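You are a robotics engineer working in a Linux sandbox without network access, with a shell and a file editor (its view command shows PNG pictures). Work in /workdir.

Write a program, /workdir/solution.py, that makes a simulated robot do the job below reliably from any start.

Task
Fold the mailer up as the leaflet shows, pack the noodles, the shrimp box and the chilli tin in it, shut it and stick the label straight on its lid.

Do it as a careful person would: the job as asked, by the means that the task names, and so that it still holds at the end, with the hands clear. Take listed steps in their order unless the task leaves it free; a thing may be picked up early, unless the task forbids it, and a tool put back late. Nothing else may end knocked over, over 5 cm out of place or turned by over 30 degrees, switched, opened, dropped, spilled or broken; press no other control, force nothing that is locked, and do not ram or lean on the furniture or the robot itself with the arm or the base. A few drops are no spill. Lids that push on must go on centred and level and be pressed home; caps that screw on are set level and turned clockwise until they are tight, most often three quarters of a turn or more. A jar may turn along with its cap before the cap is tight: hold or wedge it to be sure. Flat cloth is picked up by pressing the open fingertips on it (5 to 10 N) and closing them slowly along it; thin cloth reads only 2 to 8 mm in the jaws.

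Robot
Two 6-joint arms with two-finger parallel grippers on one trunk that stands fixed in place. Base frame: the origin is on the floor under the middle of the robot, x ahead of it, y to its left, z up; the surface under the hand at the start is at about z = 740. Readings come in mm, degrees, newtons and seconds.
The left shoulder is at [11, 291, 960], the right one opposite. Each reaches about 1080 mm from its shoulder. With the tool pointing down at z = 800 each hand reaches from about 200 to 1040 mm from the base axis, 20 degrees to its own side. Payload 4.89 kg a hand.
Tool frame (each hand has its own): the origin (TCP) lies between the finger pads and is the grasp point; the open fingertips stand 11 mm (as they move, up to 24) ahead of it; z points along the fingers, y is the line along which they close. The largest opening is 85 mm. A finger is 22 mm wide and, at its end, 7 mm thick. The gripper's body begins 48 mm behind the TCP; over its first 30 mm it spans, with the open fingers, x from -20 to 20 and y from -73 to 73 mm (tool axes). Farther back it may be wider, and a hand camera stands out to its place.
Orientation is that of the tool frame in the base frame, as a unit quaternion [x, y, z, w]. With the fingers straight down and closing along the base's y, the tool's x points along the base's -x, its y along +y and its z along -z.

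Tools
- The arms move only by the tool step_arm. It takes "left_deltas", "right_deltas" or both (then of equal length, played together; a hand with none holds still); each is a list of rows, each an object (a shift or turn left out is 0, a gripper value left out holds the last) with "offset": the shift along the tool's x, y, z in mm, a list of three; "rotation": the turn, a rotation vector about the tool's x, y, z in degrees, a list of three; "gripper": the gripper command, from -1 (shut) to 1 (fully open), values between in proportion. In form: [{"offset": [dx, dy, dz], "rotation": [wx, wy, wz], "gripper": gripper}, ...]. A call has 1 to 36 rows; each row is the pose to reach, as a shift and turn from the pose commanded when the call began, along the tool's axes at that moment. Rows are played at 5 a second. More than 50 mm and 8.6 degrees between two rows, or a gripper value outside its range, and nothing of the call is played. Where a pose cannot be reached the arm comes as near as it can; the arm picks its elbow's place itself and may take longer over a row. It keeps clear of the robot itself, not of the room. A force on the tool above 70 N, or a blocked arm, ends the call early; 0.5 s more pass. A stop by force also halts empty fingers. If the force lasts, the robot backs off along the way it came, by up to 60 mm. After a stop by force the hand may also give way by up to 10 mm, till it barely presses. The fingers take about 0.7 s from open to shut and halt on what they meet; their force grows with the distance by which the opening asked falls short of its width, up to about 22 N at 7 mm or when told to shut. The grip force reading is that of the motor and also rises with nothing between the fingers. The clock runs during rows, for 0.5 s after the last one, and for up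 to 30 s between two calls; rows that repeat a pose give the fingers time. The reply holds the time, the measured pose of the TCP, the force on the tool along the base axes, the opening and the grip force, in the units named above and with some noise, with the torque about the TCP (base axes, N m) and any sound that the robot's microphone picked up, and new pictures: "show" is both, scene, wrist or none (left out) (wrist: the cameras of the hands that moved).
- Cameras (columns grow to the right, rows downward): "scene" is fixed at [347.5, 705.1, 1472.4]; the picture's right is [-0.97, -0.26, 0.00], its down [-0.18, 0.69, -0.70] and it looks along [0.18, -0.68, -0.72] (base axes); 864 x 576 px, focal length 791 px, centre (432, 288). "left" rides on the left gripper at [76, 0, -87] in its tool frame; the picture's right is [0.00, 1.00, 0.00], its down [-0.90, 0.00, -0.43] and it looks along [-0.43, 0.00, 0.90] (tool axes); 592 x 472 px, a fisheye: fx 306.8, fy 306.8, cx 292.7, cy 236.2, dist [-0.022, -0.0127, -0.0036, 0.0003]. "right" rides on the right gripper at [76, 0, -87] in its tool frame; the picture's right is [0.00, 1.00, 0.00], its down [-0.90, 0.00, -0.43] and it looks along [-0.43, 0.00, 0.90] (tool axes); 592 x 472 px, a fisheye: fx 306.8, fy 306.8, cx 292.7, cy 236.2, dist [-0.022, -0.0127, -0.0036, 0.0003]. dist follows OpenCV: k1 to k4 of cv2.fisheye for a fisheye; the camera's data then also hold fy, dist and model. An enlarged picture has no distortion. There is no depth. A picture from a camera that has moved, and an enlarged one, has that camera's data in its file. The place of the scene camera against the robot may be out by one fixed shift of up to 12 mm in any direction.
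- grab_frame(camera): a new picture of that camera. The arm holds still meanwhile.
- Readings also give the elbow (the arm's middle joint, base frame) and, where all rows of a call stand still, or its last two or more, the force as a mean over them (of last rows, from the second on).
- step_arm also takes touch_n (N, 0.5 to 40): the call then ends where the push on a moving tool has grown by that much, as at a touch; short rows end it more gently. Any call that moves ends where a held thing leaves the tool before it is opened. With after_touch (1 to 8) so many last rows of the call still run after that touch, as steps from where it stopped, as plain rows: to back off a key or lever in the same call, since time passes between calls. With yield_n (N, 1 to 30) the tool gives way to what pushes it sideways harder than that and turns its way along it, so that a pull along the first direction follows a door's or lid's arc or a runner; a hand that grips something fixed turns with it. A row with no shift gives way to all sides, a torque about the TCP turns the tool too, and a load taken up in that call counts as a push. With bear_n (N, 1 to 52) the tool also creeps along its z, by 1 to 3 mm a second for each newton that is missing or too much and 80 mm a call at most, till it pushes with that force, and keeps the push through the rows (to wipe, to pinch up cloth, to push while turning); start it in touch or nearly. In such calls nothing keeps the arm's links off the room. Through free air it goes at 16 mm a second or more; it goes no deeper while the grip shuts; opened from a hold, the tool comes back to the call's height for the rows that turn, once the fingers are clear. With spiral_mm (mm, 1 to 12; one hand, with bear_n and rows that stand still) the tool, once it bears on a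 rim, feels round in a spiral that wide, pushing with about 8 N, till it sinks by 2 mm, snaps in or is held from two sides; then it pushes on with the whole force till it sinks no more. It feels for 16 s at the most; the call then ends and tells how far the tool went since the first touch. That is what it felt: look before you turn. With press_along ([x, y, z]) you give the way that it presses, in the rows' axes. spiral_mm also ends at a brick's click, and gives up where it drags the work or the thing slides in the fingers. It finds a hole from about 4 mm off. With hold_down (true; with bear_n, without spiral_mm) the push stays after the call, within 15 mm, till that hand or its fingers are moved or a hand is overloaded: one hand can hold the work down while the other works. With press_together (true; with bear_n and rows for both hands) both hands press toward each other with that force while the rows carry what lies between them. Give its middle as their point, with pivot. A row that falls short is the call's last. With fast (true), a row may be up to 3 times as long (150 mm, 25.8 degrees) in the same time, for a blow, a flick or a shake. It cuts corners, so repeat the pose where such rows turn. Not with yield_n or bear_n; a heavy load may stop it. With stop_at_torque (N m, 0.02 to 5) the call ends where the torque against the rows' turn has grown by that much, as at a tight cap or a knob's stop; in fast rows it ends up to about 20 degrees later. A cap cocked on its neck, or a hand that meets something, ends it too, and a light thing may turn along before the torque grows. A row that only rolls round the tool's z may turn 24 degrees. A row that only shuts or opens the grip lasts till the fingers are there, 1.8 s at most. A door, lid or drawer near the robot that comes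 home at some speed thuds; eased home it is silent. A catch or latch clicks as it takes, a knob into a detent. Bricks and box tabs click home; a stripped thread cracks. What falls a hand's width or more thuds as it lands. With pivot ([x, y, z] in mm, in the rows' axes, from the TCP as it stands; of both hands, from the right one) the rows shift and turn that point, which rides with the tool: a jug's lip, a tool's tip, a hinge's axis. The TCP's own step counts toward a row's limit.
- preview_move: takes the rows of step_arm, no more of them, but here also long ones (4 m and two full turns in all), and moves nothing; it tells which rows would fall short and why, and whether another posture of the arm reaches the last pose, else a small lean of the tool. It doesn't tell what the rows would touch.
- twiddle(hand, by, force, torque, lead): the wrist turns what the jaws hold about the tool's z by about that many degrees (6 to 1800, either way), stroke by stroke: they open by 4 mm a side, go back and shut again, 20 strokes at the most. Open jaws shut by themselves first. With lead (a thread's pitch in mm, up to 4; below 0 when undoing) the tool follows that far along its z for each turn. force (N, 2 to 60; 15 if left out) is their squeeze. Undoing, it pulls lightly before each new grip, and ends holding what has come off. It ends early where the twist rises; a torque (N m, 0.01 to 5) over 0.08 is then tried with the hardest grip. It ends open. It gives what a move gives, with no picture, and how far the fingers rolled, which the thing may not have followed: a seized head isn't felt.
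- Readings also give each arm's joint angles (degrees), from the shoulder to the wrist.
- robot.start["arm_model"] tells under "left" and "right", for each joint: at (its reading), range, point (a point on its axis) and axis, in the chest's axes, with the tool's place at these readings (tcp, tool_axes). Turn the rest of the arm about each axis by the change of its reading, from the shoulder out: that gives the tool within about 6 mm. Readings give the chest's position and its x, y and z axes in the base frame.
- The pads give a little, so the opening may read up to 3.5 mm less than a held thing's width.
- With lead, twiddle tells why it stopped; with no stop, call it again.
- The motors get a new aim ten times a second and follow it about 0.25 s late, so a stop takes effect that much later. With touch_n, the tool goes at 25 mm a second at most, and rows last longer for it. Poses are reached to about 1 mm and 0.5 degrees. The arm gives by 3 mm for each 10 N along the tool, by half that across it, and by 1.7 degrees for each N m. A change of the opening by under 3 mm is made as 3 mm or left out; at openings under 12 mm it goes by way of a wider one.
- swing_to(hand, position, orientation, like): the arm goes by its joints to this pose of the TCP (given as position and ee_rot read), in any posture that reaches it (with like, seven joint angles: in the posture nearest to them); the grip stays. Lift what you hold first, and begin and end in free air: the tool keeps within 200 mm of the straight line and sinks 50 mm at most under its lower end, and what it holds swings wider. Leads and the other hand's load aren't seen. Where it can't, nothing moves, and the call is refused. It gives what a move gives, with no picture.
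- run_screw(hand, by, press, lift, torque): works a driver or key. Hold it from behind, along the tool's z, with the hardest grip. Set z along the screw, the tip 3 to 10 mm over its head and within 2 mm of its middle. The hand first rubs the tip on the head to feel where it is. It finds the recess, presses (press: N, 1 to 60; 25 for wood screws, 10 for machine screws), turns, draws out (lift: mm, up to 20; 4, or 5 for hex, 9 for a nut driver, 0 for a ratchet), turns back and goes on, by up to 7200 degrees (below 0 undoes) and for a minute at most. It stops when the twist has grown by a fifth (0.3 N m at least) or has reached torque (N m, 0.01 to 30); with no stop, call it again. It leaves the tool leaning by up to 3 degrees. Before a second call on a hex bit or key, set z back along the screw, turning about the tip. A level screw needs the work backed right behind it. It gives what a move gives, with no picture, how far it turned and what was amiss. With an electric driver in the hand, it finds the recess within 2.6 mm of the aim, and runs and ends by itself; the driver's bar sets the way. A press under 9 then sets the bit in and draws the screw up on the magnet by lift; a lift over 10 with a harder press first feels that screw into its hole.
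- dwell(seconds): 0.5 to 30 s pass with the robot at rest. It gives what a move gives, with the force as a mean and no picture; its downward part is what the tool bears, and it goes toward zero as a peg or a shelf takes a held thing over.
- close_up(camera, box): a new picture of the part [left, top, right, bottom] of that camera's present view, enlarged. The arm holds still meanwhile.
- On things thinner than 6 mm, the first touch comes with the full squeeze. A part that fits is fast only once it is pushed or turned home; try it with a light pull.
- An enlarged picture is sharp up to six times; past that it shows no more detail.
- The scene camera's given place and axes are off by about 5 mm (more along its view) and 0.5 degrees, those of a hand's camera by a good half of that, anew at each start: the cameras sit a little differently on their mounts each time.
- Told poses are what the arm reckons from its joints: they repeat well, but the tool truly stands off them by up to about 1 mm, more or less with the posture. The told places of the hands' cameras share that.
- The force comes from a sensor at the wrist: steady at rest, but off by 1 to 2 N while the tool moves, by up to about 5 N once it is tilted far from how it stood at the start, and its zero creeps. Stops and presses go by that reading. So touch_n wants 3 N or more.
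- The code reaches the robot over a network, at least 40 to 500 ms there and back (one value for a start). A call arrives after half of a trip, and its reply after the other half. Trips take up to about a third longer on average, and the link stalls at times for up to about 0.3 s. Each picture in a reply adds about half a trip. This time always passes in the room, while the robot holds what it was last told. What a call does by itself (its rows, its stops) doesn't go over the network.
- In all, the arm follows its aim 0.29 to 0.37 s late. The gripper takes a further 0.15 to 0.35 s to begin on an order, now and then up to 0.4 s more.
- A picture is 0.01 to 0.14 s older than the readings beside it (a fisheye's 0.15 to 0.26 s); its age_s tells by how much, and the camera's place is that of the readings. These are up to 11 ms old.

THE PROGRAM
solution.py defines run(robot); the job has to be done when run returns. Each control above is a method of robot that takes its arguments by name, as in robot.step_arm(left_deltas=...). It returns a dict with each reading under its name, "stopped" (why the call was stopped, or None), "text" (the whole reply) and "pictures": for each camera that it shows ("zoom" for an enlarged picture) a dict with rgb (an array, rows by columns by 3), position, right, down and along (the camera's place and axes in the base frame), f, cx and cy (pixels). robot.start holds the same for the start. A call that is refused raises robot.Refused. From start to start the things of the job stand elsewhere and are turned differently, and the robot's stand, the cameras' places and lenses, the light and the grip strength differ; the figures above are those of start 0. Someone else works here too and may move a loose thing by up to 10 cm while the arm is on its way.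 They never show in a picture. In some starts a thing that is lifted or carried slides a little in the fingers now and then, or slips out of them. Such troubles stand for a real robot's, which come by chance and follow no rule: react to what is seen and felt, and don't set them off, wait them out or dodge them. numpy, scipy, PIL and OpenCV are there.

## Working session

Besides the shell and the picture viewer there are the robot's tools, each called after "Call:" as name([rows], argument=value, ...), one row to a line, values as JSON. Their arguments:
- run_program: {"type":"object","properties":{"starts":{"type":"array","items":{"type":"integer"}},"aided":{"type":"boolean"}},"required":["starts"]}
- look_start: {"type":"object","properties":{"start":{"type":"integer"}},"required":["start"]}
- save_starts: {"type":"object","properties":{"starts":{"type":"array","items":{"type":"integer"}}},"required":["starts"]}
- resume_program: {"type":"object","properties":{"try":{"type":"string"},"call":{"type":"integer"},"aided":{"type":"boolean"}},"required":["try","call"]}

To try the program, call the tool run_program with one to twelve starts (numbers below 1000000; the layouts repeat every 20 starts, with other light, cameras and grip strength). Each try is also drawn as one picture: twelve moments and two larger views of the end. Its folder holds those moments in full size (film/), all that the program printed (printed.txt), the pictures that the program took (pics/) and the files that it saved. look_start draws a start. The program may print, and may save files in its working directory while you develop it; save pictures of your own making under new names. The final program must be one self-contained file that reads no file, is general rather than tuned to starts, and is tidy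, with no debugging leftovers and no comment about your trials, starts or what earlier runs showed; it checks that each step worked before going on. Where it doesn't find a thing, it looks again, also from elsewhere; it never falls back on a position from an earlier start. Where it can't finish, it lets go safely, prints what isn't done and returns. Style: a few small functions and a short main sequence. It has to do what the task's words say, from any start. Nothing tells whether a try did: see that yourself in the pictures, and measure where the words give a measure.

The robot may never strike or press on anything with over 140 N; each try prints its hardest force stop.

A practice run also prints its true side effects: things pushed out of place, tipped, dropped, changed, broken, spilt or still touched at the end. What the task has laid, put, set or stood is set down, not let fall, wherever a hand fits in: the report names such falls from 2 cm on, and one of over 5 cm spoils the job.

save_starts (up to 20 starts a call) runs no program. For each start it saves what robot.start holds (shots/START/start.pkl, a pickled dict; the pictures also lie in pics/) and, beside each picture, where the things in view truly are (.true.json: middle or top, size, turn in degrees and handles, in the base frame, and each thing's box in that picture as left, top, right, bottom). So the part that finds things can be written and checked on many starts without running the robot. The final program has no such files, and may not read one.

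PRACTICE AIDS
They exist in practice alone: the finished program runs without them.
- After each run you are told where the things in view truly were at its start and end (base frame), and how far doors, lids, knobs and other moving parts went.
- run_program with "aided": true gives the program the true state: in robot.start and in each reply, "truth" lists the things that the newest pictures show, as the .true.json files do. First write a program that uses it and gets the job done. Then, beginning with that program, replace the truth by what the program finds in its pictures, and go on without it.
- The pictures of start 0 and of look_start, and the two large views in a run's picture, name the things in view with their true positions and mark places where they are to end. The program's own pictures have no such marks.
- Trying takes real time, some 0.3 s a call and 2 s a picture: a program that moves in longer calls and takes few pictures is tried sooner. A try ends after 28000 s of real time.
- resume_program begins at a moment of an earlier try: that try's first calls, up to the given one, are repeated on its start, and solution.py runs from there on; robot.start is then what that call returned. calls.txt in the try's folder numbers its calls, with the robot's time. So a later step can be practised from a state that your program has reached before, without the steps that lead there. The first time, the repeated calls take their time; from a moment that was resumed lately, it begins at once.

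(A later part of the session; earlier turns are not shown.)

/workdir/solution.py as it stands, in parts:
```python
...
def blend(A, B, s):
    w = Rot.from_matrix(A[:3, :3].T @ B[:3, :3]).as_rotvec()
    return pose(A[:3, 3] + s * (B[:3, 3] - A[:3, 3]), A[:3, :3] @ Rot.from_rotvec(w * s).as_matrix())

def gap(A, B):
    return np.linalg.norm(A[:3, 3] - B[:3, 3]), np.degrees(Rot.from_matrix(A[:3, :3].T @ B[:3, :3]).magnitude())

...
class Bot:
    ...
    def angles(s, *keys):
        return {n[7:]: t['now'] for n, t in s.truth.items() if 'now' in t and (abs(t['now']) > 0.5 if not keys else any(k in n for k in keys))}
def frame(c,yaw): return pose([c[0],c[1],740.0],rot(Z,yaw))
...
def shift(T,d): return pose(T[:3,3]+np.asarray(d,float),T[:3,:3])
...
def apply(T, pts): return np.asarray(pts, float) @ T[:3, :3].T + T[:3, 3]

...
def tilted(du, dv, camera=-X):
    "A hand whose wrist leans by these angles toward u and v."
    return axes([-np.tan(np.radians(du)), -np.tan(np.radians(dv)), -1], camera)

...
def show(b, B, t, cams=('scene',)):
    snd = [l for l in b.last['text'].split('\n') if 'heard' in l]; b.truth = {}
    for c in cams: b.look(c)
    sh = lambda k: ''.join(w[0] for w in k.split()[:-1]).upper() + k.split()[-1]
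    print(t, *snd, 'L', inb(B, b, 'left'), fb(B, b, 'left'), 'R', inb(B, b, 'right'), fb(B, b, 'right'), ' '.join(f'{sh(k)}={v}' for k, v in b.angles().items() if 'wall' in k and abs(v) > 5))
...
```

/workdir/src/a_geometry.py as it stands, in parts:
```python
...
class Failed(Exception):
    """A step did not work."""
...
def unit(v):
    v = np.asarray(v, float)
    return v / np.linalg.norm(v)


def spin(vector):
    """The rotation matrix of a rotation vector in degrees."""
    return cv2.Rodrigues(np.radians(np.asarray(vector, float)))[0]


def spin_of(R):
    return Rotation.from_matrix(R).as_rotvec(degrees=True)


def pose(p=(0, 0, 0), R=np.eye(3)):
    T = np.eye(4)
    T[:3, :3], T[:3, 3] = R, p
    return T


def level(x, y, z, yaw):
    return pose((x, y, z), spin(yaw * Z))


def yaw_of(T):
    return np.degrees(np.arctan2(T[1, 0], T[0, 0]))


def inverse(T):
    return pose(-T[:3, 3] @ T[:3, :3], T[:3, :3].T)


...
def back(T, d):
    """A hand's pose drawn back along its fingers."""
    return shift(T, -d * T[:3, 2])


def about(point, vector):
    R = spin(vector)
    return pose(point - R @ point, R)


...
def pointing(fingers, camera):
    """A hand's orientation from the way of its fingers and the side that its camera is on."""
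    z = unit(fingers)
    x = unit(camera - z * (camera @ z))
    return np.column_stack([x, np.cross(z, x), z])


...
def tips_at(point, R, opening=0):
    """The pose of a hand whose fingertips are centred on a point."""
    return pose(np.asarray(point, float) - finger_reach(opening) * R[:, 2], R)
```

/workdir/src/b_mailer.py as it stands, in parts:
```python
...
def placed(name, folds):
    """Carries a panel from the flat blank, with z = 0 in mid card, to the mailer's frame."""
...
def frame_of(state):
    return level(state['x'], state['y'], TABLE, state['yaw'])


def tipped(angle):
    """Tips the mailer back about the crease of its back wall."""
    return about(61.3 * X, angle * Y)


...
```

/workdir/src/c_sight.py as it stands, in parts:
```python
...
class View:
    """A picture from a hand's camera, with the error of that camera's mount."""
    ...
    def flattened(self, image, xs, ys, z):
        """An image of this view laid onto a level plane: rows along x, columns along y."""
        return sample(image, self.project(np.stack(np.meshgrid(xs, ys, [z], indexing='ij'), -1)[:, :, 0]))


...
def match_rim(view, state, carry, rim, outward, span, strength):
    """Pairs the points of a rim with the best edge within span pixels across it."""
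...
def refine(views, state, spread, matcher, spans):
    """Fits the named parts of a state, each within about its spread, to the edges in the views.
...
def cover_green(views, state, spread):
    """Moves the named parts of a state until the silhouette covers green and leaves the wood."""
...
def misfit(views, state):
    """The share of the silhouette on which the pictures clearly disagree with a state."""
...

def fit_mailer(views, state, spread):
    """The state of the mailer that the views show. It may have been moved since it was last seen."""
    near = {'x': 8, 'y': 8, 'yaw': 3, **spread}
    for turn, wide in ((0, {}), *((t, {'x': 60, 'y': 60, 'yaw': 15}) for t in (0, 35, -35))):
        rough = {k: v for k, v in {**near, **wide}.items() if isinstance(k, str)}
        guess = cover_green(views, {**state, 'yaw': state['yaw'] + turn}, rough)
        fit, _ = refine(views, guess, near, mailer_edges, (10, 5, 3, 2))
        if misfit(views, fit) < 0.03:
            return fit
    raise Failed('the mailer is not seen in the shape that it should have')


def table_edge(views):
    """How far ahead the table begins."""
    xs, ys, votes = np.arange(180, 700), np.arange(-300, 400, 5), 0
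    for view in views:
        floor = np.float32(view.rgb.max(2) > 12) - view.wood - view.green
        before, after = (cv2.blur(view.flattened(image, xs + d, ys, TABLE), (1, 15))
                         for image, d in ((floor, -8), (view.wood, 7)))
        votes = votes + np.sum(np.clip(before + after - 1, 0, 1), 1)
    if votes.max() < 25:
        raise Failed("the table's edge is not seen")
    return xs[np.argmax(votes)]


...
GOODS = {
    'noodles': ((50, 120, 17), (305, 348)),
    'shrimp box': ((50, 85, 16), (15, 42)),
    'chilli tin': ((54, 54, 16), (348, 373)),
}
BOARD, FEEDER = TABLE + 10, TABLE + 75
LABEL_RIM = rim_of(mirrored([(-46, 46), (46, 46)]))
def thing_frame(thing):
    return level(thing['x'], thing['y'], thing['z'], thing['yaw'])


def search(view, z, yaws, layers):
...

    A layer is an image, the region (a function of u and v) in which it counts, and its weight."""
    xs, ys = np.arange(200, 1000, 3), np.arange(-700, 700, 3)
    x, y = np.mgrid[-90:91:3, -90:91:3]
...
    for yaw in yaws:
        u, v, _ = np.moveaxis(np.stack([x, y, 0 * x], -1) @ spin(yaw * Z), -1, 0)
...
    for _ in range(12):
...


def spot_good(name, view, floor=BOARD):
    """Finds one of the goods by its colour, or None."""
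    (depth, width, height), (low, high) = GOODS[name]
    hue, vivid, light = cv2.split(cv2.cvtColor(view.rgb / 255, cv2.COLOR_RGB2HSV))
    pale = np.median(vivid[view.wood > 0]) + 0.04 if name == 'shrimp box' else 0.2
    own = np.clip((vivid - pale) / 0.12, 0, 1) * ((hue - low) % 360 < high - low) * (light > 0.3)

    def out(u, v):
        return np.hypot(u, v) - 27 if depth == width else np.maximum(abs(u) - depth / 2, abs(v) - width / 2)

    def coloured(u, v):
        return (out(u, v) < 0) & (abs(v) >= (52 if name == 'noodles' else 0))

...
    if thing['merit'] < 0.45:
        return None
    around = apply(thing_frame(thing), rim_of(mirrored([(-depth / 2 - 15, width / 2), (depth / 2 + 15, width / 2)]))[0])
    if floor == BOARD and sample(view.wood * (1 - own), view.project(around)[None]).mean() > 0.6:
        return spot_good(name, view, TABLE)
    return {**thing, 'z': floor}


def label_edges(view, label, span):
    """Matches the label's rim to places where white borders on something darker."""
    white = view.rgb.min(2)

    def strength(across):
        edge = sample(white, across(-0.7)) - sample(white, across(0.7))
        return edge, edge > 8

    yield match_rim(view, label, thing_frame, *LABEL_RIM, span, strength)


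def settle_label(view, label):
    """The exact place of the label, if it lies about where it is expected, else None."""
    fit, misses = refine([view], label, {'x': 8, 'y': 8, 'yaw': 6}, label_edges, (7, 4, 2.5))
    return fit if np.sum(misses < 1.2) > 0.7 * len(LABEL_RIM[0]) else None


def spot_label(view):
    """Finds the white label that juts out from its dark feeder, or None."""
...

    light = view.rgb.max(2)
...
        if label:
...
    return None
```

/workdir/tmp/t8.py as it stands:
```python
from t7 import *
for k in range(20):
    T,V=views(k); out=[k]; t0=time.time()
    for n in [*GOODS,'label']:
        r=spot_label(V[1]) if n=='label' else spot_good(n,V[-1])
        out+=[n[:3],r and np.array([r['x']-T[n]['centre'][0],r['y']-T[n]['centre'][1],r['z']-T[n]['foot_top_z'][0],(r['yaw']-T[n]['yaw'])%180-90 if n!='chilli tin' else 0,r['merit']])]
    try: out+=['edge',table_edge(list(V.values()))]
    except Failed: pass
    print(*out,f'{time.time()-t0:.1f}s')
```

View /workdir/tmp/m_l.png

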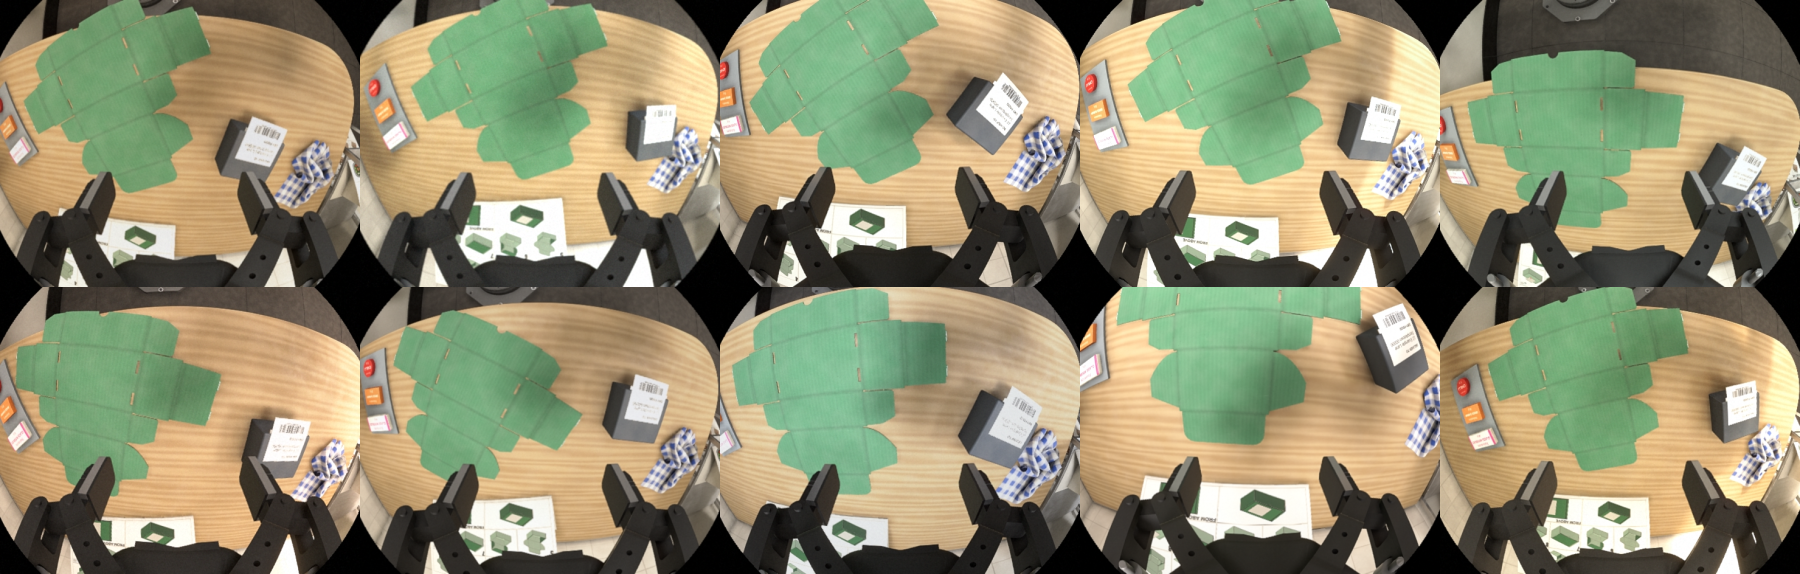

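```bash
cd /workdir && python - <<'EOF'
s=open('src/c_sight.py').read()
a=s.index('def search('); b=s.index('def spot_good')
s=s[:a]+'''def search(view, z, yaws, layers):
    """Slides stencils over images that are laid flat at height z; yields the best places in turn.

    A layer is an image, the region (a function of u and v) in which it counts, and its weight."""
    xs, ys = np.arange(200, 1000, 3), np.arange(-700, 700, 3)
    x, y = np.mgrid[-90:91:3, -90:91:3]
    flat, merit = [view.flattened(np.float32(image), xs, ys, z) for image, _, _ in layers], []
    for yaw in yaws:
        u, v, _ = np.moveaxis(np.stack([x, y, 0 * x], -1) @ spin(yaw * Z), -1, 0)
        merit.append(sum(weight * cv2.filter2D(image, -1, region(u, v) / region(u, v).sum())
                         for image, (_, region, weight) in zip(flat, layers)))
    merit = np.array(merit)
    for _ in range(12):
        k, i, j = np.unravel_index(np.argmax(merit), merit.shape)
        yield {'x': xs[i], 'y': ys[j], 'z': z, 'yaw': yaws[k], 'merit': merit[k, i, j]}
        merit[:, np.hypot(xs[:, None] - xs[i], ys - ys[j]) < 90] = -np.inf


'''+s[b:]
s=s.replace("""    thing = search(view, floor + height / 2, [0] if depth == width else range(-90, 90, 4),
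                   [(own, coloured, 1), (own, lambda u, v: abs(out(u, v) - 9) < 6, -1)])[0]
""","""    thing = next(search(view, floor + height / 2, [0] if depth == width else range(-90, 90, 4),
                        [(own, coloured, 1), (own, lambda u, v: abs(out(u, v) - 9) < 6, -1)]))
""")
a=s.index('def spot_label(')
s=s[:a]+'''def spot_label(view):
    """Finds the white label that juts out from its dark feeder, or None."""
    def feeder(u, v):
        return (np.maximum(abs(u), abs(v)) > 48) & (abs(u - 30) < 40) & (abs(v) < 57)

    light = view.rgb.max(2)
    layers = [(view.rgb.min(2), lambda u, v: np.maximum(abs(u), abs(v)) < 46, 1),
              (np.where(light > 12, light, 255), feeder, -1)]
    for guess in search(view, FEEDER, range(-40, 41, 5), layers):
        label = guess['merit'] > 30 and settle_label(view, guess)
        if label:
            return label
    return None
'''
open('src/c_sight.py','w').write(s)
EOF
cd tmp && python t8.py | sed 's/.*lab/lab/'
```

```text
lab [ -2.6   2.7   1.    1.  122.3] 1.1s
lab [ 3.6 -0.2  1.  -0.6 98.1] 1.1s
lab None edge 331 1.4s
lab [  3.8   0.7   1.   -0.  108.1] edge 382 1.0s
lab None 1.3s
lab [  4.3   1.8   1.   -0.2 106.8] edge 631 1.0s
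lab [  1.5   2.    1.    0.4 101.8] edge 379 1.0s
lab None edge 383 1.5s
lab [ -0.5   2.4   1.    0.5 120.4] edge 279 1.0s
lab None 1.4s
lab [  1.4   1.2   1.   -0.3 120. ] 1.0s
lab [  1.7   2.3   1.    0.6 117.7] edge 482 1.1s
lab None edge 434 1.4s
lab [ -1.9   2.3   1.    0.8 108.3] 1.1s
lab [ -0.1   3.    1.    0.5 110.3] edge 332 1.0s
lab [  3.5   0.6   1.   -0.6 126. ] edge 331 1.0s
lab [ 1.1  1.4  1.  -0.1 93.3] edge 381 1.1s
lab [  1.1   1.6   1.    0.4 112.9] 1.0s
lab [  1.7   1.7   1.    0.3 111.3] edge 281 1.0s
lab None edge 384 1.5s
```

```bash
cd /workdir && python - <<'EOF'
s=open('src/c_sight.py').read()
a=s.index('def spot_label(')
s=s[:a]+'''def spot_label(view):
    """Finds the white label that juts out from its dark feeder, or None."""
    def out(u, v):
        return np.maximum(abs(u), abs(v)) - 46

    white = np.where(view.rgb.max(2) > 12, view.rgb.min(2), 128)
    layers = [(white, lambda u, v: abs(out(u, v) + 4) < 4, 1), (white, lambda u, v: abs(out(u, v) - 4) < 4, -1)]
    for guess in search(view, FEEDER, range(-42, 43, 6), layers):
        label = guess['merit'] > 30 and settle_label(view, guess)
        if label:
            return label
    return None
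'''
open('src/c_sight.py','w').write(s)
EOF
cd tmp && python t8.py | sed 's/.*lab/lab/'
```

```text
lab [ -2.6   2.8   1.    1.  107.1] 1.1s
lab [ 3.6 -0.1  1.  -0.7 96.7] 1.0s
lab [   9.1 -687.6    1.    14.4   44.3] edge 331 1.2s
lab [  3.8   0.7   1.   -0.  100.8] edge 382 1.0s
lab [-1.6  2.5  1.   0.2 82.8] 1.0s
lab [ 4.3  1.8  1.  -0.2 94.4] edge 631 1.0s
lab [ 1.5  2.   1.   0.4 94.9] edge 379 1.0s
lab [-3.   2.6  1.   1.  89.6] edge 383 1.0s
lab [-0.5  2.4  1.   0.5 97.3] edge 279 1.0s
lab [  2.1   1.9   1.   -0.5 111.2] 1.0s
lab [ 1.4  1.2  1.  -0.3 90.4] 1.0s
lab [ 1.7  2.3  1.   0.6 98.2] edge 482 1.0s
lab [-1.5  2.3  1.   0.2 99.9] edge 434 1.0s
lab [-2.   2.3  1.   0.8 96.3] 1.0s
lab [-0.1  2.9  1.   0.5 94.3] edge 332 1.0s
lab [  3.5   0.6   1.   -0.6 111.9] edge 331 1.0s
lab [ 1.1  1.5  1.  -0.  86.7] edge 381 1.0s
lab [  1.1   1.5   1.    0.4 100.9] 1.0s
lab [  1.7   1.7   1.    0.3 109.2] edge 281 1.0s
lab [-1.1  1.4  1.   0.4 69.7] edge 384 1.0s
```

```bash
cd /workdir && python - <<'EOF'
s=open('src/c_sight.py').read()
s=s.replace('''    yield match_rim(view, label, thing_frame, *LABEL_RIM, span, strength)
''','''    def carry(state):
        return thing_frame(state) @ pose(R=(1 + state.get('bloom', 0)) * np.eye(3))

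    yield match_rim(view, label, carry, *LABEL_RIM, span, strength)
''')
s=s.replace("""    fit, misses = refine([view], label, {'x': 8, 'y': 8, 'yaw': 6}, label_edges, (7, 4, 2.5))
    return fit if np.sum(misses < 1.2) > 0.7 * len(LABEL_RIM[0]) else None""","""    spread = {'x': 8, 'y': 8, 'yaw': 6, 'bloom': 0.02}
    fit, misses = refine([view], label, spread, label_edges, (7, 4, 2.5))
    return fit if np.sum(misses < 1) > 0.75 * len(LABEL_RIM[0]) and abs(fit['bloom']) < 0.08 else None""")
s=s.replace("guess['merit'] > 30 and","guess['merit'] > 45 and")
open('src/c_sight.py','w').write(s)
EOF
cd tmp && sed -i "s/r\['merit'\]\])/r['merit'],100*r.get('bloom',0)])/" t8.py && python t8.py | sed 's/.*lab/lab/'
```

```text
lab [ -2.6   3.1   1.    0.9 107.1   1.6] 1.1s
lab [ 4.   0.1  1.  -0.8 96.7  1.9] 1.1s
lab [ 3.9  2.1  1.  -0.2 87.9  3.7] edge 331 1.1s
lab [  3.9   1.    1.    0.1 100.8   1.5] edge 382 1.0s
lab [-1.5  3.   1.   0.4 82.8  1.9] 1.0s
lab [ 4.3  2.   1.  -0.2 94.4  1. ] edge 631 1.0s
lab [ 1.6  2.2  1.   0.4 94.9  1.6] edge 379 1.0s
lab [-2.8  3.   1.   0.9 89.6  1.9] edge 383 1.0s
lab [-0.4  2.6  1.   0.5 97.3  1.3] edge 279 1.0s
lab [  2.4   2.4   1.   -0.5 111.2   2.2] 1.0s
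lab [ 1.4  1.8  1.  -0.2 90.4  1.9] 1.0s
lab [ 2.   2.7  1.   0.6 98.2  2. ] edge 482 1.0s
lab [-1.   2.8  1.   0.2 99.9  2.7] edge 434 1.0s
lab [-1.4  2.6  1.   0.7 96.3  2.1] 1.0s
lab [-0.1  3.3  1.   0.5 94.3  1.6] edge 332 1.0s
lab [  3.5   1.    1.   -0.6 111.9   1.5] edge 331 1.0s
lab [ 1.2  1.9  1.   0.  86.7  1.9] edge 381 1.1s
lab None 1.1s
lab [  1.9   2.2   1.    0.2 109.2   2.2] edge 281 1.0s
lab [-0.9  1.7  1.   0.4 69.7  1.6] edge 384 1.1s
```

```bash
cd /workdir
cat > src/d_arms.py <<'EOF'
# ---------------------------------------------------------------- moving

DOWN = tilted(0, 0, -X)
CLEAR = TABLE + 325


def lean_and_heading(side, T):
    """A hand's lean, as a rotation vector, and its heading within the range of its wrist."""
    lean = np.cross(-Z, T[:3, 2])
    lean *= np.degrees(np.arctan2(np.linalg.norm(lean), -T[2, 2])) / (np.linalg.norm(lean) + 1e-9)
    dx, dy, _ = back(T, 242)[:3, 3] - [60, 420 * side, 0]
    arm = np.degrees(np.arctan2(dy, dx) + side * np.arcsin(min(1, 130 / np.hypot(dx, dy))))
    heading = yaw_of(spin(-lean) @ T[:3, :3] @ DOWN)
    return np.array([*lean, arm + (heading - arm + 180) % 360 - 180])


def flights(starts, goals):
    """Straight ways, in equally many steps, on which no wrist winds past its stop."""
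    ends = {s: [np.r_[T[:3, 3], lean_and_heading(s, T)] for T in (starts[s], goals[s])] for s in goals}
    n = 1 + int(max(max(np.linalg.norm((b - a)[:3]) / 44, np.linalg.norm((b - a)[3:]) / 7.5)
                    for a, b in ends.values()))
    return {s: [pose(w[:3], spin(w[3:6]) @ spin(w[6] * Z) @ DOWN) for w in np.linspace(a, b, n + 1)[1:]]
            for s, (a, b) in ends.items()}


def subdivided(starts, paths, step):
    """Equally long paths, cut into steps that the arms accept."""
    rows = {s: [] for s in paths}
    for ahead in zip(*paths.values()):
        legs = {s: (rows[s][-1] if rows[s] else starts[s], T) for s, T in zip(paths, ahead)}
        n = 1 + int(0.999 * max(np.max(np.divide(gap(A, B), (step, 8))) for A, B in legs.values()))
        for s, (A, B) in legs.items():
            rows[s] += [blend(A, B, (i + 1) / n) for i in range(n)]
    return rows


def deltas(start, poses, grip=None):
    jaws = {} if grip is None else {'gripper': float(grip / 42.5 - 1)}
    return [{'offset': D[:3, 3].tolist(), 'rotation': spin_of(D[:3, :3]).tolist(), **jaws}
            for D in inverse(start) @ np.array(poses)]


def raised(T, z):
    return shift(T, max(0, z - T[2, 3]) * Z)


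class Arms:
    """The robot, moved by poses in the base frame."""

    def __init__(self, robot):
        self.robot, self.read = robot, dict(robot.start)
        self.goal = {side: self.at(side) for side in NAME}
        self.unsure, self.loads, self.mounts, self.clicks = set(), {}, {}, 0

    def call(self, control, **arguments):
        reply = getattr(self.robot, control)(**arguments)
        self.read.update(reply)
        self.clicks += ''.join(re.findall('heard:.*', reply['text'])).count('click')
        return reply

    def get(self, side, reading):
        return np.array(self.read[f'{NAME[side]}_{reading}'])

    def at(self, side):
        return pose(self.get(side, 'position'), Rotation.from_quat(self.get(side, 'ee_rot')).as_matrix())

    def look(self, side):
        return View(side, self.call('grab_frame', camera=NAME[side])['pictures'][NAME[side]], self.mounts)

    def reaches(self, side, poses):
        rows = {f'{NAME[side]}_deltas': deltas(self.goal[side], poses)}
        return 'short' not in self.robot.preview_move(**rows)['text']

    def reckon(self, side):
        """Works out what a hand is told to hold, from where it is and how far it gives."""
        T, force = self.at(side), self.get(side, 'contact_force')
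        if np.linalg.norm(force) < 3:
            self.unsure.discard(side)
        else:
            T = shift(T, -0.15 * (force + T[:3, 2] * (T[:3, 2] @ force)))
        self.goal[side] = T

    def move(self, paths, step=45, grip=None, rest=0, **options):
        """Takes the hands through lists of poses. Returns whether a touch ended it."""
        paths = {s: [*path, *[path[-1]] * rest] for s, path in paths.items()}
        while all(paths.values()):
            rows = subdivided(self.goal, paths, step)
            reply = self.call('step_arm', **options, **{
                f'{NAME[s]}_deltas': deltas(self.goal[s], rows[s][:36], grip) for s in rows})
            stop, short = reply['stopped'] or '', 'out of reach' in reply['text']
            for side in rows:
                self.goal[side] = rows[side][:36][-1]
                if stop or short or 'bear_n' in options:
                    self.unsure.add(side)
                if side in self.unsure:
                    self.reckon(side)
            if 'as was asked' in stop:
                return True
            for side in self.loads:
                if 'left the tool' in stop and f'{NAME[side]} hand' in stop:
                    raise Failed(f'the {self.loads.pop(side)} slipped from the fingers')
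            if short or stop and 'left the tool' not in stop:
                raise Failed('a place is out of reach' if short else 'a hand met something')
            row = re.search(r'row (\d+)', stop)
            paths = {s: rows[s][max(1, int(row[1]) - 1) if row else 36:] for s in rows}
        return False

    def go(self, side, *poses, **options):
        return self.move({side: poses}, **options)

    def fly(self, goals, **options):
        return self.move(flights(self.goal, goals), **options)

    def travel(self, goals, z=CLEAR, **options):
        """Goes up, over everything that is lower than z, and down again."""
        up = {s: raised(self.goal[s], z) for s in goals}
        across = flights(up, {s: raised(T, z) for s, T in goals.items()})
        self.move({s: [up[s], *across[s], T] for s, T in goals.items()}, **options)

    def grip(self, side, opening, rest=2):
        self.go(side, self.goal[side], grip=opening, rest=rest)
        return self.get(side, 'grip_width')

    def rise(self, side, height):
        self.go(side, shift(self.goal[side], height * Z))

    def press(self, side, newtons, *poses, **options):
        """Bears down with a force, on the spot or along a path."""
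        down = (self.goal[side][:3, :3].T @ -Z).tolist()
        self.go(side, *poses or [self.goal[side]] * 9, bear_n=newtons, press_along=down, **options)

    def hold_down(self, side, T, newtons):
        """Lowers a hand onto what it meets at about this pose, and keeps that pressed down."""
        self.go(side, shift(T, 18 * Z))
        if not self.go(side, shift(T, -4 * Z), touch_n=4, step=3):
            raise Failed('there is nothing under the fingers')
        self.press(side, newtons, hold_down=True)

    def pinch(self, side, T):
        """Slides the open fingers over a card and shuts them on it."""
        self.go(side, T, step=25)
        if not 1.5 < self.grip(side, 0, 3) < 5:
            raise Failed('the card is not between the fingers')

    def let_go(self, side, opening=30):
        self.grip(side, opening)
        self.go(side, back(self.goal[side], 70))
EOF
cat > src/e_look.py <<'EOF'
# ---------------------------------------------------------------- looking around

def watch_pose(box, side):
    return pose((box['x'], box['y'] + side * 170, TABLE + 370), tilted(0, side * 10, side * Y))


def stand_by(arms, box, *sides):
    arms.travel({side: watch_pose(box, side) for side in sides})


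def inspect(arms, box, sides, expected=()):
    """Looks at the mailer and notes its place and the folds named, which are expected at these angles."""
    expected = dict(expected)
    views = [arms.look(side) for side in sides]
    box.update(fit_mailer(views, [{**box, **expected}, dict(box)], dict.fromkeys(expected, 10)))
    return frame_of(box)


def survey(arms):
    """Finds the flat blank and the table's edge, and with them how the cameras sit on their mounts."""
    play = {(side, i): spread for side in NAME for i, spread in enumerate((3, 3, 4, 0.3, 0.3, 0.3))}
    arms.travel({side: pose((480, side * 170, TABLE + 370), DOWN) for side in NAME})
    far = [arms.look(side) for side in NAME]
    box = fit_mailer(far, [{'x': 500, 'y': 0, 'yaw': 0}], play)
    stand_by(arms, box, LEFT, RIGHT)
    near = [arms.look(side) for side in NAME]
    box = fit_mailer(far + near, [box], play)
    arms.mounts.update({key: box.pop(key) for key in play})
    return box, table_edge(near), far + near


def spot(name, view):
    return spot_label(view) if name == 'label' else spot_good(name, view)


def find(arms, name, views=()):
    """Finds a thing in pictures at hand, or else by looking over its side of the table."""
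    side = LEFT if name == 'label' else RIGHT
    places = [pose((x, side * y, CLEAR), DOWN) for x, y in ((380, 380), (520, 230), (640, 480), (380, 150))]
    for view in [*(v for v in views if v.side == side), *places]:
        if not isinstance(view, View):
            arms.travel({side: view})
            view = arms.look(side)
        thing = spot(name, view)
        if thing:
            return thing
    raise Failed(f'the {name} is not found')


def free_lane(arms, views):
    """The range of y that is free between the goods and the label's feeder."""
    feeder = apply(thing_frame(find(arms, 'label', views)), [(-14, -59, 0), (97, -59, 0)])
    return max(find(arms, name, views)['y'] for name in GOODS) + 82, feeder[:, 1].min()
EOF
python - <<'EOF'
s=open('/workdir/src/c_sight.py').read()
a=s.index('def fit_mailer'); b=s.index('def table_edge')
s=s[:a]+'''def fit_mailer(views, guesses, spread):
    """The state of the mailer that the views show. It may have been moved since it was last seen."""
    near, wide = {'x': 8, 'y': 8, 'yaw': 3, **spread}, {'x': 60, 'y': 60, 'yaw': 15}
    for (turn, moved), guess in product(((0, {}), (0, wide), (35, wide), (-35, wide)), guesses):
        rough = {k: v for k, v in {**near, **moved}.items() if isinstance(k, str)}
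        guess = cover_green(views, {**guess, 'yaw': guess['yaw'] + turn}, rough)
        fit, _ = refine(views, guess, near, mailer_edges, (10, 5, 3, 2))
        if misfit(views, fit) < 0.03:
            return fit
    raise Failed('the mailer is not seen in the shape that it should have')


'''+s[b:]
open('/workdir/src/c_sight.py','w').write(s)
EOF
grep -rn "preview" runs/*/printed.txt | head -5; grep -ln "preview_move" runs/*/solution.py; grep -h "short\|reach" runs/*/printed.txt | cut -c1-260 | sort | uniq | head -12
```

```text
    if not r['stopped'] and 'bear_n' not in kw and 'yield_n' not in kw: raise RuntimeError('fell short: ' + r['text'][-600:])
RuntimeError: fell short: : 85.2
RuntimeError: fell short: : [233.2, -14.5, 764.6]
RuntimeError: fell short: tion: [233.9, -14.9, 783.1]
right hand out of reach, approached as far as the arm can: row 1 (row 1: the arm would meet the robot's body; short by 9.0 mm and 0.0 degrees)
right hand out of reach, approached as far as the arm can: row 7 (row 7: the arm would meet the robot's body; short by 7.0 mm and 0.0 degrees)
```

```bash
cd /workdir && cat > src/f_tray.py <<'EOF'
# ---------------------------------------------------------------- folding the tray

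def behind(name, folds, spot, R, edge=None, clear=0):
    """The pose of a shut hand, turned as R, whose tips lie behind a spot of a panel.

    Where the fingers point away from the panel, they reach round the given point of its edge."""
    P = placed(name, folds)
    normal, fingers, point = P[:3, 2], R[:, 2], apply(P, [*spot, -1.5])
    if edge is not None and fingers @ normal < 0:
        corner = apply(P, [*edge, -1.5])
        along = unit(np.cross(normal, point - corner))
        inward = unit(fingers - (fingers @ along) * along)
        point, normal = corner + np.linalg.norm(point - corner) * inward, np.cross(inward, along)
    x, y, z = np.abs(normal @ R)
    return tips_at(point - (max(11 * x + 6.5 * y, 7 * x + 12.5 * y - 7 * z) + clear) * normal, R)


def hold_mailer(arms, box, side, spot, R, opening, newtons):
    """Holds the mailer down at a spot, while the other hand watches where it really is."""
    tips = tips_at(spot, R, opening)
    arms.travel({side: frame_of(box) @ shift(tips, 70 * Z)}, grip=opening)
    arms.hold_down(side, inspect(arms, box, [-side]) @ tips, newtons)


def slide_blank(arms, box, x, y):
    """Drags the flat blank, under the open left hand, to a place where it lies square."""
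    hold_mailer(arms, box, LEFT, (35, 0, 3), tilted(0, 0, Y), 85, 10)
    for _ in range(6):
        B = inspect(arms, box, [RIGHT])
        if abs(box['x'] - x) < 4 and abs(box['y'] - y) < 8 and abs(box['yaw']) < 2.5:
            return arms.rise(LEFT, 60)
        further = blend(B, level(x, y, TABLE, 0), 1.15) @ inverse(B)
        arms.press(LEFT, 10, *(blend(arms.goal[LEFT], further @ arms.goal[LEFT], s) for s in np.linspace(0, 1, 6)),
                   step=8)
    raise Failed('the blank does not slide to its place')


def fold_front(arms, box, edge, y):
    """Lets the front wall jut over the table's edge, and folds it from below, well past upright."""
    flat = box.get('front wall', 0) < 30
    if flat:
        slide_blank(arms, box, edge + 110, y)
    hold_mailer(arms, box, LEFT, (48, 20, 3), tilted(20, 0, X), 85, 20)
    if flat and not 100 < box['x'] - edge < 117:
        raise Failed('the blank has left the edge')

    def pushed(angle):
        return frame_of(box) @ behind('front wall', {'front wall': angle}, (-118, -30), tilted(-18, 0, X),
                                      (-134.5, -30))

    start = 0 if flat else box['front wall'] - 15
    arms.travel({RIGHT: shift(pushed(start), (-8, 0, 30))}, grip=0)
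    if arms.go(RIGHT, shift(pushed(start), (-8, 0, -3)), step=4, touch_n=8):
        raise Failed('the fingers do not get under the front wall')
    arms.go(RIGHT, *map(pushed, np.linspace(start, 155, 28)), rest=5)
    arms.go(RIGHT, *map(pushed, range(150, 59, -10)))
    stand_by(arms, box, LEFT, RIGHT)
    inspect(arms, box, NAME, {'front wall': 86, 'left front ear': -17, 'right front ear': -17})
    if box['front wall'] < 72:
        raise Failed('the front wall does not stay up')


def front_grip(side, angle, tilt=30):
    """A hand that pinches the front wall from above, on its own side."""
    P = placed('front wall', {'front wall': angle})
    R = pointing(spin(-side * tilt * P[:3, 2]) @ P[:3, 0], side * Y)
    return tips_at(apply(P, [-107, side * 45, 0]), R)


def kink_back(arms, box):
    """Lifts the base against the back wall, so that the lid will stand off the table."""
    hold_mailer(arms, box, LEFT, (100, 30, 5), tilted(18, 18, X + Y), 0, 20)
    grip, crease = front_grip(RIGHT, box['front wall'], 0), -61.3 * X

    def lifted(angle):
        return frame_of(box) @ shift(grip, apply(tipped(angle), crease) - crease)

    arms.travel({RIGHT: back(lifted(0), 70)}, grip=36)
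    arms.pinch(RIGHT, lifted(0))
    arms.go(RIGHT, *map(lifted, np.linspace(5, 44, 9)), rest=4)
    arms.go(RIGHT, *map(lifted, (38, 34, 30, 26)))
    arms.rise(LEFT, 120)
    arms.go(RIGHT, *map(lifted, range(25, -1, -5)), rest=2)
    arms.let_go(RIGHT)
    stand_by(arms, box, LEFT, RIGHT)
    inspect(arms, box, NAME, {'tip': 13, 'back wall': 13, 'front wall': 82})


def fold_back(arms, box):
    """Raises the lid from its side, then presses the back wall well past upright."""
    if box.get('back wall', 0) < 8:
        kink_back(arms, box)
    hold_mailer(arms, box, RIGHT, (0, -215, 3), tilted(0, -8, -Y), 85, 25)
    box['tip'] = 0
    B = inspect(arms, box, [LEFT], {'back wall': box['back wall']})
    if box['back wall'] < 8:
        raise Failed('the lid still lies flat')

    def pushed(angle, u=117, v=-10, du=26, dv=26):
        return B @ behind('flap', {'back wall': angle}, (u, v), tilted(du, dv, -Y), (u, 83))

    start = (box['back wall'] - 4, 285, 65, 0, 55)
    arms.travel({LEFT: shift(pushed(*start), 45 * B[:3, 1] + 10 * Z)}, grip=0)
    arms.go(LEFT, pushed(*start), step=20)
    stages = [start, (100, 285, 65, 0, 55), (125, 285, 50, 26, 26), (132, 117, -10, 26, 26)]
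    arms.go(LEFT, *(pushed(*w) for a, b, n in zip(stages, stages[1:], (17, 8, 8)) for w in np.linspace(a, b, n)))
    arms.go(LEFT, *map(pushed, range(135, 163, 3)), rest=5)
    arms.go(LEFT, *(pushed(t, du=np.interp(t, [110, 150], [52, 26]), dv=np.interp(t, [110, 150], [33, 26]))
                    for t in range(150, 79, -5)))
    arms.go(LEFT, shift(arms.goal[LEFT], B[:3, :3] @ [60, 40, 80]))
    stand_by(arms, box, LEFT, RIGHT)
    inspect(arms, box, NAME, {'back wall': 88, 'front wall': 80, 'left back ear': -19, 'right back ear': -19})
    if box['back wall'] < 78:
        raise Failed('the back wall does not stay up')


def lead_mailer(arms, box, side, x, y):
    """Takes the mailer by its front wall, holds that upright, and slides it to a place."""
    B = frame_of(box)
    arms.travel({side: back(B @ front_grip(side, box['front wall']), 70)}, grip=36)
    arms.pinch(side, inspect(arms, box, [-side]) @ front_grip(side, box['front wall']))
    arms.go(side, level(x, y, TABLE - 1, 0) @ front_grip(side, 88), step=20)
    box.update({'x': x, 'y': y, 'yaw': 0, 'front wall': 88})


def fold_ear(arms, box, side, end):
    """Pushes an ear round until it all but lies on its wall; it springs back to a right angle."""
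    name, B = f"{NAME[side]} {'back' if end > 0 else 'front'} ear", frame_of(box)

    def pushed(angle, clear=0):
        if end > 0:
            du, dv = np.interp(angle, [0, 20, 70], [12, 8, -20]), np.interp(angle, [55, 100, 130], [52, 20, 8])
        else:
            du, dv = np.interp(angle, [0, 90, 160], [-14, 0, 12]), np.interp(angle, [90, 130], [15, 5])
        folds = {**box, name: angle, 'back wall': box['back wall'] - np.interp(angle, [90, 160], [2, 8])}
        return B @ behind(name, folds, (end * 87, side * 137), tilted(du, side * dv, -X), clear=clear)

    start = pushed(box[name] - 4, 8)
    arms.travel({side: shift(back(start, 90), 30 * Z)}, z=TABLE + 120, grip=0)
    arms.go(side, back(start, 60), start, step=30)
    arms.go(side, *map(pushed, np.linspace(box[name] - 4, 168, 21)), rest=2)
    arms.go(side, *(pushed(angle, (168 - angle) / 10) for angle in range(153, 104, -15)))
    arms.rise(side, 90)
    box[name] = 88


def side_folds(side, outer, inner=0):
    """The folds of a side, of which the inner wall is rolled over by this angle."""
    return {f'{NAME[side]} {panel}': angle
            for panel, angle in (('outer wall', outer), ('wall top', inner / 2), ('inner wall', inner / 2))}


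def under_side(side, angle, tip=0, clear=0):
    """A shut hand under a side that is raised by an angle, while the mailer is tipped back."""
    R = tipped(-tip)[:3, :3] @ tilted(0, side * np.interp(angle, [60, 90], [42, 30]), -X)
    u, v = np.interp(angle, [15, 80], [-36, -10]), np.interp(angle, [0, 60], [220, 226])
    return tipped(tip) @ behind(f'{NAME[side]} inner wall', side_folds(side, angle), (u, side * v), R,
                                (u, side * 251), clear)


def raise_side(arms, B, side):
    """The holding hand tips the mailer, so that the other gets under a side and can raise it."""
    grip, start = inverse(B) @ arms.goal[-side], B @ under_side(side, 0, 30, 5)
    arms.fly({side: shift(back(start, 45), 60 * Z)})
    arms.go(-side, *(B @ tipped(tip) @ grip for tip in range(5, 31, 5)))
    arms.go(side, back(start, 45), start, step=25)
    shares = np.linspace(0, 1, 9)[1:]
    arms.move({-side: [B @ tipped(30 - 30 * s) @ grip for s in shares],
               side: [B @ under_side(side, 21 * s, 30 - 30 * s) for s in shares]})
    arms.go(side, *(B @ under_side(side, angle) for angle in np.linspace(21, 80, 10)))


def nudge_lid(arms, B, side):
    """Pushes the lid upright by its wing, so that the back ear lies level beside the raised side."""
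    def pushed(angle, v=138):
        return B @ behind(f'{NAME[side]} wing', {'back wall': angle}, (205, side * v), tilted(10, side * 50, -X))

    below = B @ under_side(side, 28, 0, 12)
    arms.go(side, *(B @ under_side(side, angle) for angle in (90, 75, 60, 45)), below, back(below, 75),
            pushed(58, 250), pushed(58), *map(pushed, (66, 71, 77, 82, 88, 93, 85, 77)), pushed(77, 250),
            back(below, 75), below, *(B @ under_side(side, angle) for angle in np.linspace(35, 80, 7)))


def roll_side(arms, B, side):
    """Rolls the inner wall over the ears with the open hand, and presses its tabs into their slots."""
    def rolled(angle):
        R = tilted(np.interp(angle, [30, 135], [0, -30]), side * np.interp(angle, [0, 60], [20, 0]), -X)
        P = placed(f'{NAME[side]} inner wall', side_folds(side, 90, angle))
        point = apply(P, [np.interp(angle, [30, 135], [-5, 5]), side * 230, -1.5])
        corners = np.array([[x, -side * y, 11] for x in (-11, 11) for y in (42.5, 49.5)]) @ R.T
        return B @ pose(point - corners[np.argmax(corners @ P[:3, 2])] * [0, 1, 1] - 11 * R[0, 2] * X, R)

    def astride(v, h):
        return B @ tips_at((22, side * v, h), tilted(-30, 0, -X))

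    clicks = arms.clicks
    arms.go(side, rolled(45), step=15)
    arms.grip(side, 85, 1)
    arms.go(side, *map(rolled, range(60, 136, 15)), astride(94.7, 28))
    arms.go(-side, shift(B @ about(-61.3 * X, 4 * Y) @ inverse(B) @ arms.goal[-side], -Z))
    for _ in range(4):
        arms.go(side, astride(94.7, 20))
        arms.grip(side, 26, 1)
        arms.go(side, *(astride(v, h) for v, h in ((99, 24), (102, 28), (105, 32), (105, 35))), step=3, rest=1)
        arms.go(side, astride(95, 35), grip=0, rest=3)
        arms.press(side, 45, rest=2)
        arms.go(side, shift(arms.at(side), Z), grip=40, rest=2)
        if arms.clicks > clicks:
            return arms.rise(side, 80)
    raise Failed(f'the {NAME[side]} tabs do not click in')


def fold_side(arms, box, side, x, y):
    """Turns in the ears of one side and locks its double wall over them."""
    lead_mailer(arms, box, -side, x, y)
    stand_by(arms, box, side)
    B = inspect(arms, box, [side])
    for end in (1, -1):
        fold_ear(arms, box, side, end)
    raise_side(arms, B, side)
    if side_folds(-side, 0).keys().isdisjoint(box):
        nudge_lid(arms, B, side)
    roll_side(arms, B, side)
    arms.let_go(-side)
    stand_by(arms, box, LEFT, RIGHT)
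    box.update(side_folds(side, 90, 180))
    inspect(arms, box, NAME, {'back wall': 89, 'front wall': 90})
EOF
cat > src/g_pack.py <<'EOF'
# ---------------------------------------------------------------- packing

def place_tray(arms, box, x, y):
    lead_mailer(arms, box, RIGHT, x, y)
    arms.let_go(RIGHT)
    stand_by(arms, box, LEFT, RIGHT)
    inspect(arms, box, NAME, {'back wall': 90, 'front wall': 90})


def steady(arms, box, side):
    """Holds the tray down by the top of a side wall, unless that hand does so already."""
    R = tilted(0, side * 25, side * Y)
    if gap(arms.at(side), frame_of(box) @ tips_at((-18, side * 103, 72), R, 60))[0] > 12:
        stand_by(arms, box, -side)
        hold_mailer(arms, box, side, (-18, side * 103, 72), R, 60, 35)
        inspect(arms, box, [-side])


def pick(arms, name):
    """Takes one of the goods with the right hand, after a last look from close by."""
    depth, _, height = GOODS[name][0]
    tips = tips_at((0, 0, height - 10), tilted(0, 0, -Y), depth)
    thing = find(arms, name, [arms.look(RIGHT)])
    arms.travel({RIGHT: thing_frame(thing) @ shift(tips, (0, -50, 110))}, z=TABLE + 150, grip=72)
    grip = thing_frame(find(arms, name, [arms.look(RIGHT)])) @ tips
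    arms.travel({RIGHT: shift(grip, 25 * Z)}, z=TABLE + 150)
    if arms.go(RIGHT, grip, step=5, touch_n=6):
        raise Failed(f'a finger came down on something beside the {name}')
    if abs(arms.grip(RIGHT, depth - 8, 3) - depth) > 4:
        raise Failed(f'the {name} is not between the fingers')
    arms.loads[RIGHT] = name
    return grip


def in_tray(arms, box, name, floor):
    thing = spot_good(name, arms.look(RIGHT), floor)
    return thing and np.all(np.abs(apply(inverse(frame_of(box)), [thing['x'], thing['y'], 0])[:2]) < (45, 70))


def pack(arms, box, name, floor):
    """Lays one of the goods in the middle of the tray, on what lies there up to this height."""
    depth, _, height = GOODS[name][0]
    steady(arms, box, LEFT)

    def held(u, v, h):
        return frame_of(box) @ tips_at((u, v, h + height - 10), tilted(-2, 0, -Y), depth)

    if arms.goal[RIGHT][2, 3] > CLEAR and in_tray(arms, box, name, TABLE + floor):
        return
    grip = pick(arms, name)
    way = [shift(grip, 25 * Z), held(-35, -200, 38), held(-35, -200, 92), held(-35, 0, 92), held(1, 0, 88)]
    arms.go(RIGHT, *way, step=35)
    arms.go(RIGHT, held(1, 0, max(floor - 2, 18)), step=5, touch_n=6)
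    if arms.goal[RIGHT][2, 3] - held(1, 0, floor)[2, 3] > 19:
        arms.go(RIGHT, *way[::-1], step=35)
        raise Failed(f'the {name} does not go into the tray')
    arms.loads.clear()
    arms.grip(RIGHT, depth + 4)
    arms.go(RIGHT, held(1, 0, 88), held(-35, -60, 130))
    if not in_tray(arms, box, name, TABLE + floor):
        raise Failed(f'the {name} is not seen in the tray')
EOF
cat > src/h_lid.py <<'EOF'
# ---------------------------------------------------------------- shutting

def fold_wing(arms, box, side):
    """Sweeps a wing forward with one finger, then pinches it flat on the lid; it springs back square."""
    name, R = f'{NAME[side]} wing', tilted(0, side * 60, side * Y)
    steady(arms, box, -side)
    B = frame_of(box)

    def swept(angle, clear=0):
        P = placed(name, {'back wall': 90, 'lid': np.interp(angle, [0, 20, 50, 90], [0, 7, 7, 2]), name: angle})
        u, v = np.interp(angle, [40, 90], [182.5, 189.5]), np.interp(angle, [40, 90], [137, 129])
        finger = np.interp(angle, [0, 45, 90], [42.5, 39, 36.5]) * X + 11 * R[:, 0]
        return B @ tips_at(apply(P, [u, side * v, -1.5 - clear]) + finger, R, 60)

    def at(u, v):
        return B @ tips_at((u, side * v, 128), R, 60)

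    arms.travel({side: back(swept(0, 8), 70)}, grip=60)
    arms.go(side, swept(0, 8))
    arms.go(side, *map(swept, range(10, 91, 10)), at(50, 80), at(55, 68), at(58.5, 58), step=15)
    arms.grip(side, 0, 4)
    arms.grip(side, 70, 1)
    arms.go(side, at(50, 75), at(45, 110), shift(at(45, 170), 40 * Z), step=30)
    stand_by(arms, box, side)
    inspect(arms, box, [side], {name: 94})
    if box[name] < 80:
        raise Failed(f'the {name} does not stay folded')


def lid_folds(slope, flap=0):
    return {'back wall': 90, 'lid': 90 - slope, 'flap': flap}


def crease_flap(arms, box):
    """Pinches the flap and bends it forward, so that it leans out over the tray."""
    steady(arms, box, RIGHT)

    def bent(slope, flap):
        P = placed('flap', lid_folds(slope, flap))
        R = pointing(-spin(15 * P[:3, 2]) @ P[:3, 0], Y)
        return frame_of(box) @ tips_at(apply(P, [292.5, 10, 0]), R)

    start = 90 - box.get('lid', 0), box.get('flap', 0)
    arms.travel({LEFT: back(bent(*start), 50)}, grip=50)
    arms.pinch(LEFT, bent(*start))
    arms.go(LEFT, *(bent(90 + min(flap / 3, 20), flap) for flap in np.linspace(start[1], 82, 13)), rest=2)
    arms.go(LEFT, bent(100, 65), bent(92, 55))
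    arms.let_go(LEFT, 40)
    stand_by(arms, box, LEFT)
    inspect(arms, box, [LEFT], {'lid': 0, 'flap': 39})
    if box['flap'] < 25:
        raise Failed('the flap does not stay bent')


CUP = 52


def finger_on(name, folds, u, lean, end):
    """The left hand, open by CUP, with its front (-1) or rear (1) fingertip on the outside of a panel."""
    P, R = placed(name, folds), tilted(-lean, 4, Y)
    way = end * np.sign(R[0, 1])
    corners = np.array([[x * a, way * (CUP / 2 + y), z] for x, y, z in ((11, 0, 0), (11, 6.5, 0), (7, 12.5, -6))
                        for a in (-1, 1)]) @ R.T
    lowest = corners[np.argmax(corners @ P[:3, 2])]
    return tips_at(apply(P, [u, 25, -1.5]) - lowest * [1, 0, 1], R, CUP)


def shut_lid(arms, box):
    """Cups the flap and the lid in the open hand, tucks the flap behind the front wall, and presses."""
    steady(arms, box, RIGHT)
    B = frame_of(box)

    def cupped(slope, flap):
        lean = np.degrees(np.arcsin((43 * np.sin(np.radians(flap)) + 2) / CUP)) - slope
        return B @ finger_on('flap', lid_folds(slope, flap), 297.5, max(lean, 0), -1)

    slopes = 85, 76, 68, 60, 53, 47, 41, 26
    flaps = 52, 66, 80, 93, 104, 112, 116, 116
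    first = min(85, 90 - box['lid'] - 4)
    arms.travel({LEFT: shift(cupped(first, box['flap']), (15, 0, 25))}, grip=CUP)
    arms.go(LEFT, *(cupped(s, np.interp(s, slopes[::-1], flaps[::-1])) for s in np.linspace(first, 26, 24)), step=8)
    arms.go(LEFT, *(B @ finger_on('lid', lid_folds(slope), 134.5 + u, 25, 1)
                    for slope, u in ((24, 80), (20, 92), (12, 100), (2, 104))), step=8)
    arms.press(LEFT, 12)
    arms.rise(LEFT, 90)
    stand_by(arms, box, LEFT)
    box.update({'lid': 50, 'flap': 55})
    inspect(arms, box, [LEFT], {'lid': 90, 'flap': 90})
    if box['lid'] < 85:
        raise Failed('the lid does not stay shut')
EOF
cat kin.py | head -60; grep -h "held" -A1 runs/035_start0/printed.txt | head -4
```

```text
import pickle, numpy as np
from scipy.spatial.transform import Rotation as Rot
M=pickle.load(open('/workdir/shots/0/start.pkl','rb'))['arm_model']
IDX=[0,1,3,4,5,6]
def fk(h,q,full=False):
    m=M[h]; T=np.eye(4); pts=[]; axs=[]
    for i,a in zip(IDX,q):
        ax=np.array(m['axis'][i]); ax=ax/np.linalg.norm(ax); p=np.array(m['point'][i])+[0,0,960]
        pts.append(T[:3,:3]@p+T[:3,3]); axs.append(T[:3,:3]@ax)
        R=Rot.from_rotvec(ax*np.radians(a-m['at'][i])).as_matrix(); D=np.eye(4); D[:3,:3]=R; D[:3,3]=p-R@p; T=T@D
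    E=np.eye(4); E[:3,:3]=np.array(m['tool_axes']).T; E[:3,3]=np.array(m['tcp'])+[0,0,960]
    return (T@E,np.array(pts),np.array(axs)) if full else T@E
def ik(h,T,q=None):
    q=np.array([M[h]['at'][i] for i in IDX],float) if q is None else np.array(q,float)
    for it in range(200):
        E,P,A=fk(h,q,True)
        e=np.r_[(T[:3,3]-E[:3,3])/200,Rot.from_matrix(T[:3,:3]@E[:3,:3].T).as_rotvec()]
        if np.linalg.norm(e)<1e-4: break
        J=np.vstack([np.cross(A,E[:3,3]-P).T/200,A.T])
        d=np.degrees(np.linalg.solve(J.T@J+1e-3*np.eye(6),J.T@e)); q+=d*min(1,15/np.abs(d).max())
    q[5]=(q[5]+180)%360-180
    return q,np.linalg.norm(e)
def ok(h,q):
    r=np.array([M[h]['range'][i] for i in IDX]); return np.minimum(q-r[:,0],r[:,1]-q).min()
held L [-2.6 -0.2 25.1] R [-0.9  0.8 -0.4] {'left lid wing': 0.2, 'front wall': 90.9, 'lid': 0.7, 'back wall': 89.4, 'tuck flap': 0.6} [439.0, -19.0, 742.0] -91.0 0
[-17.8 102.2  72.8]
```

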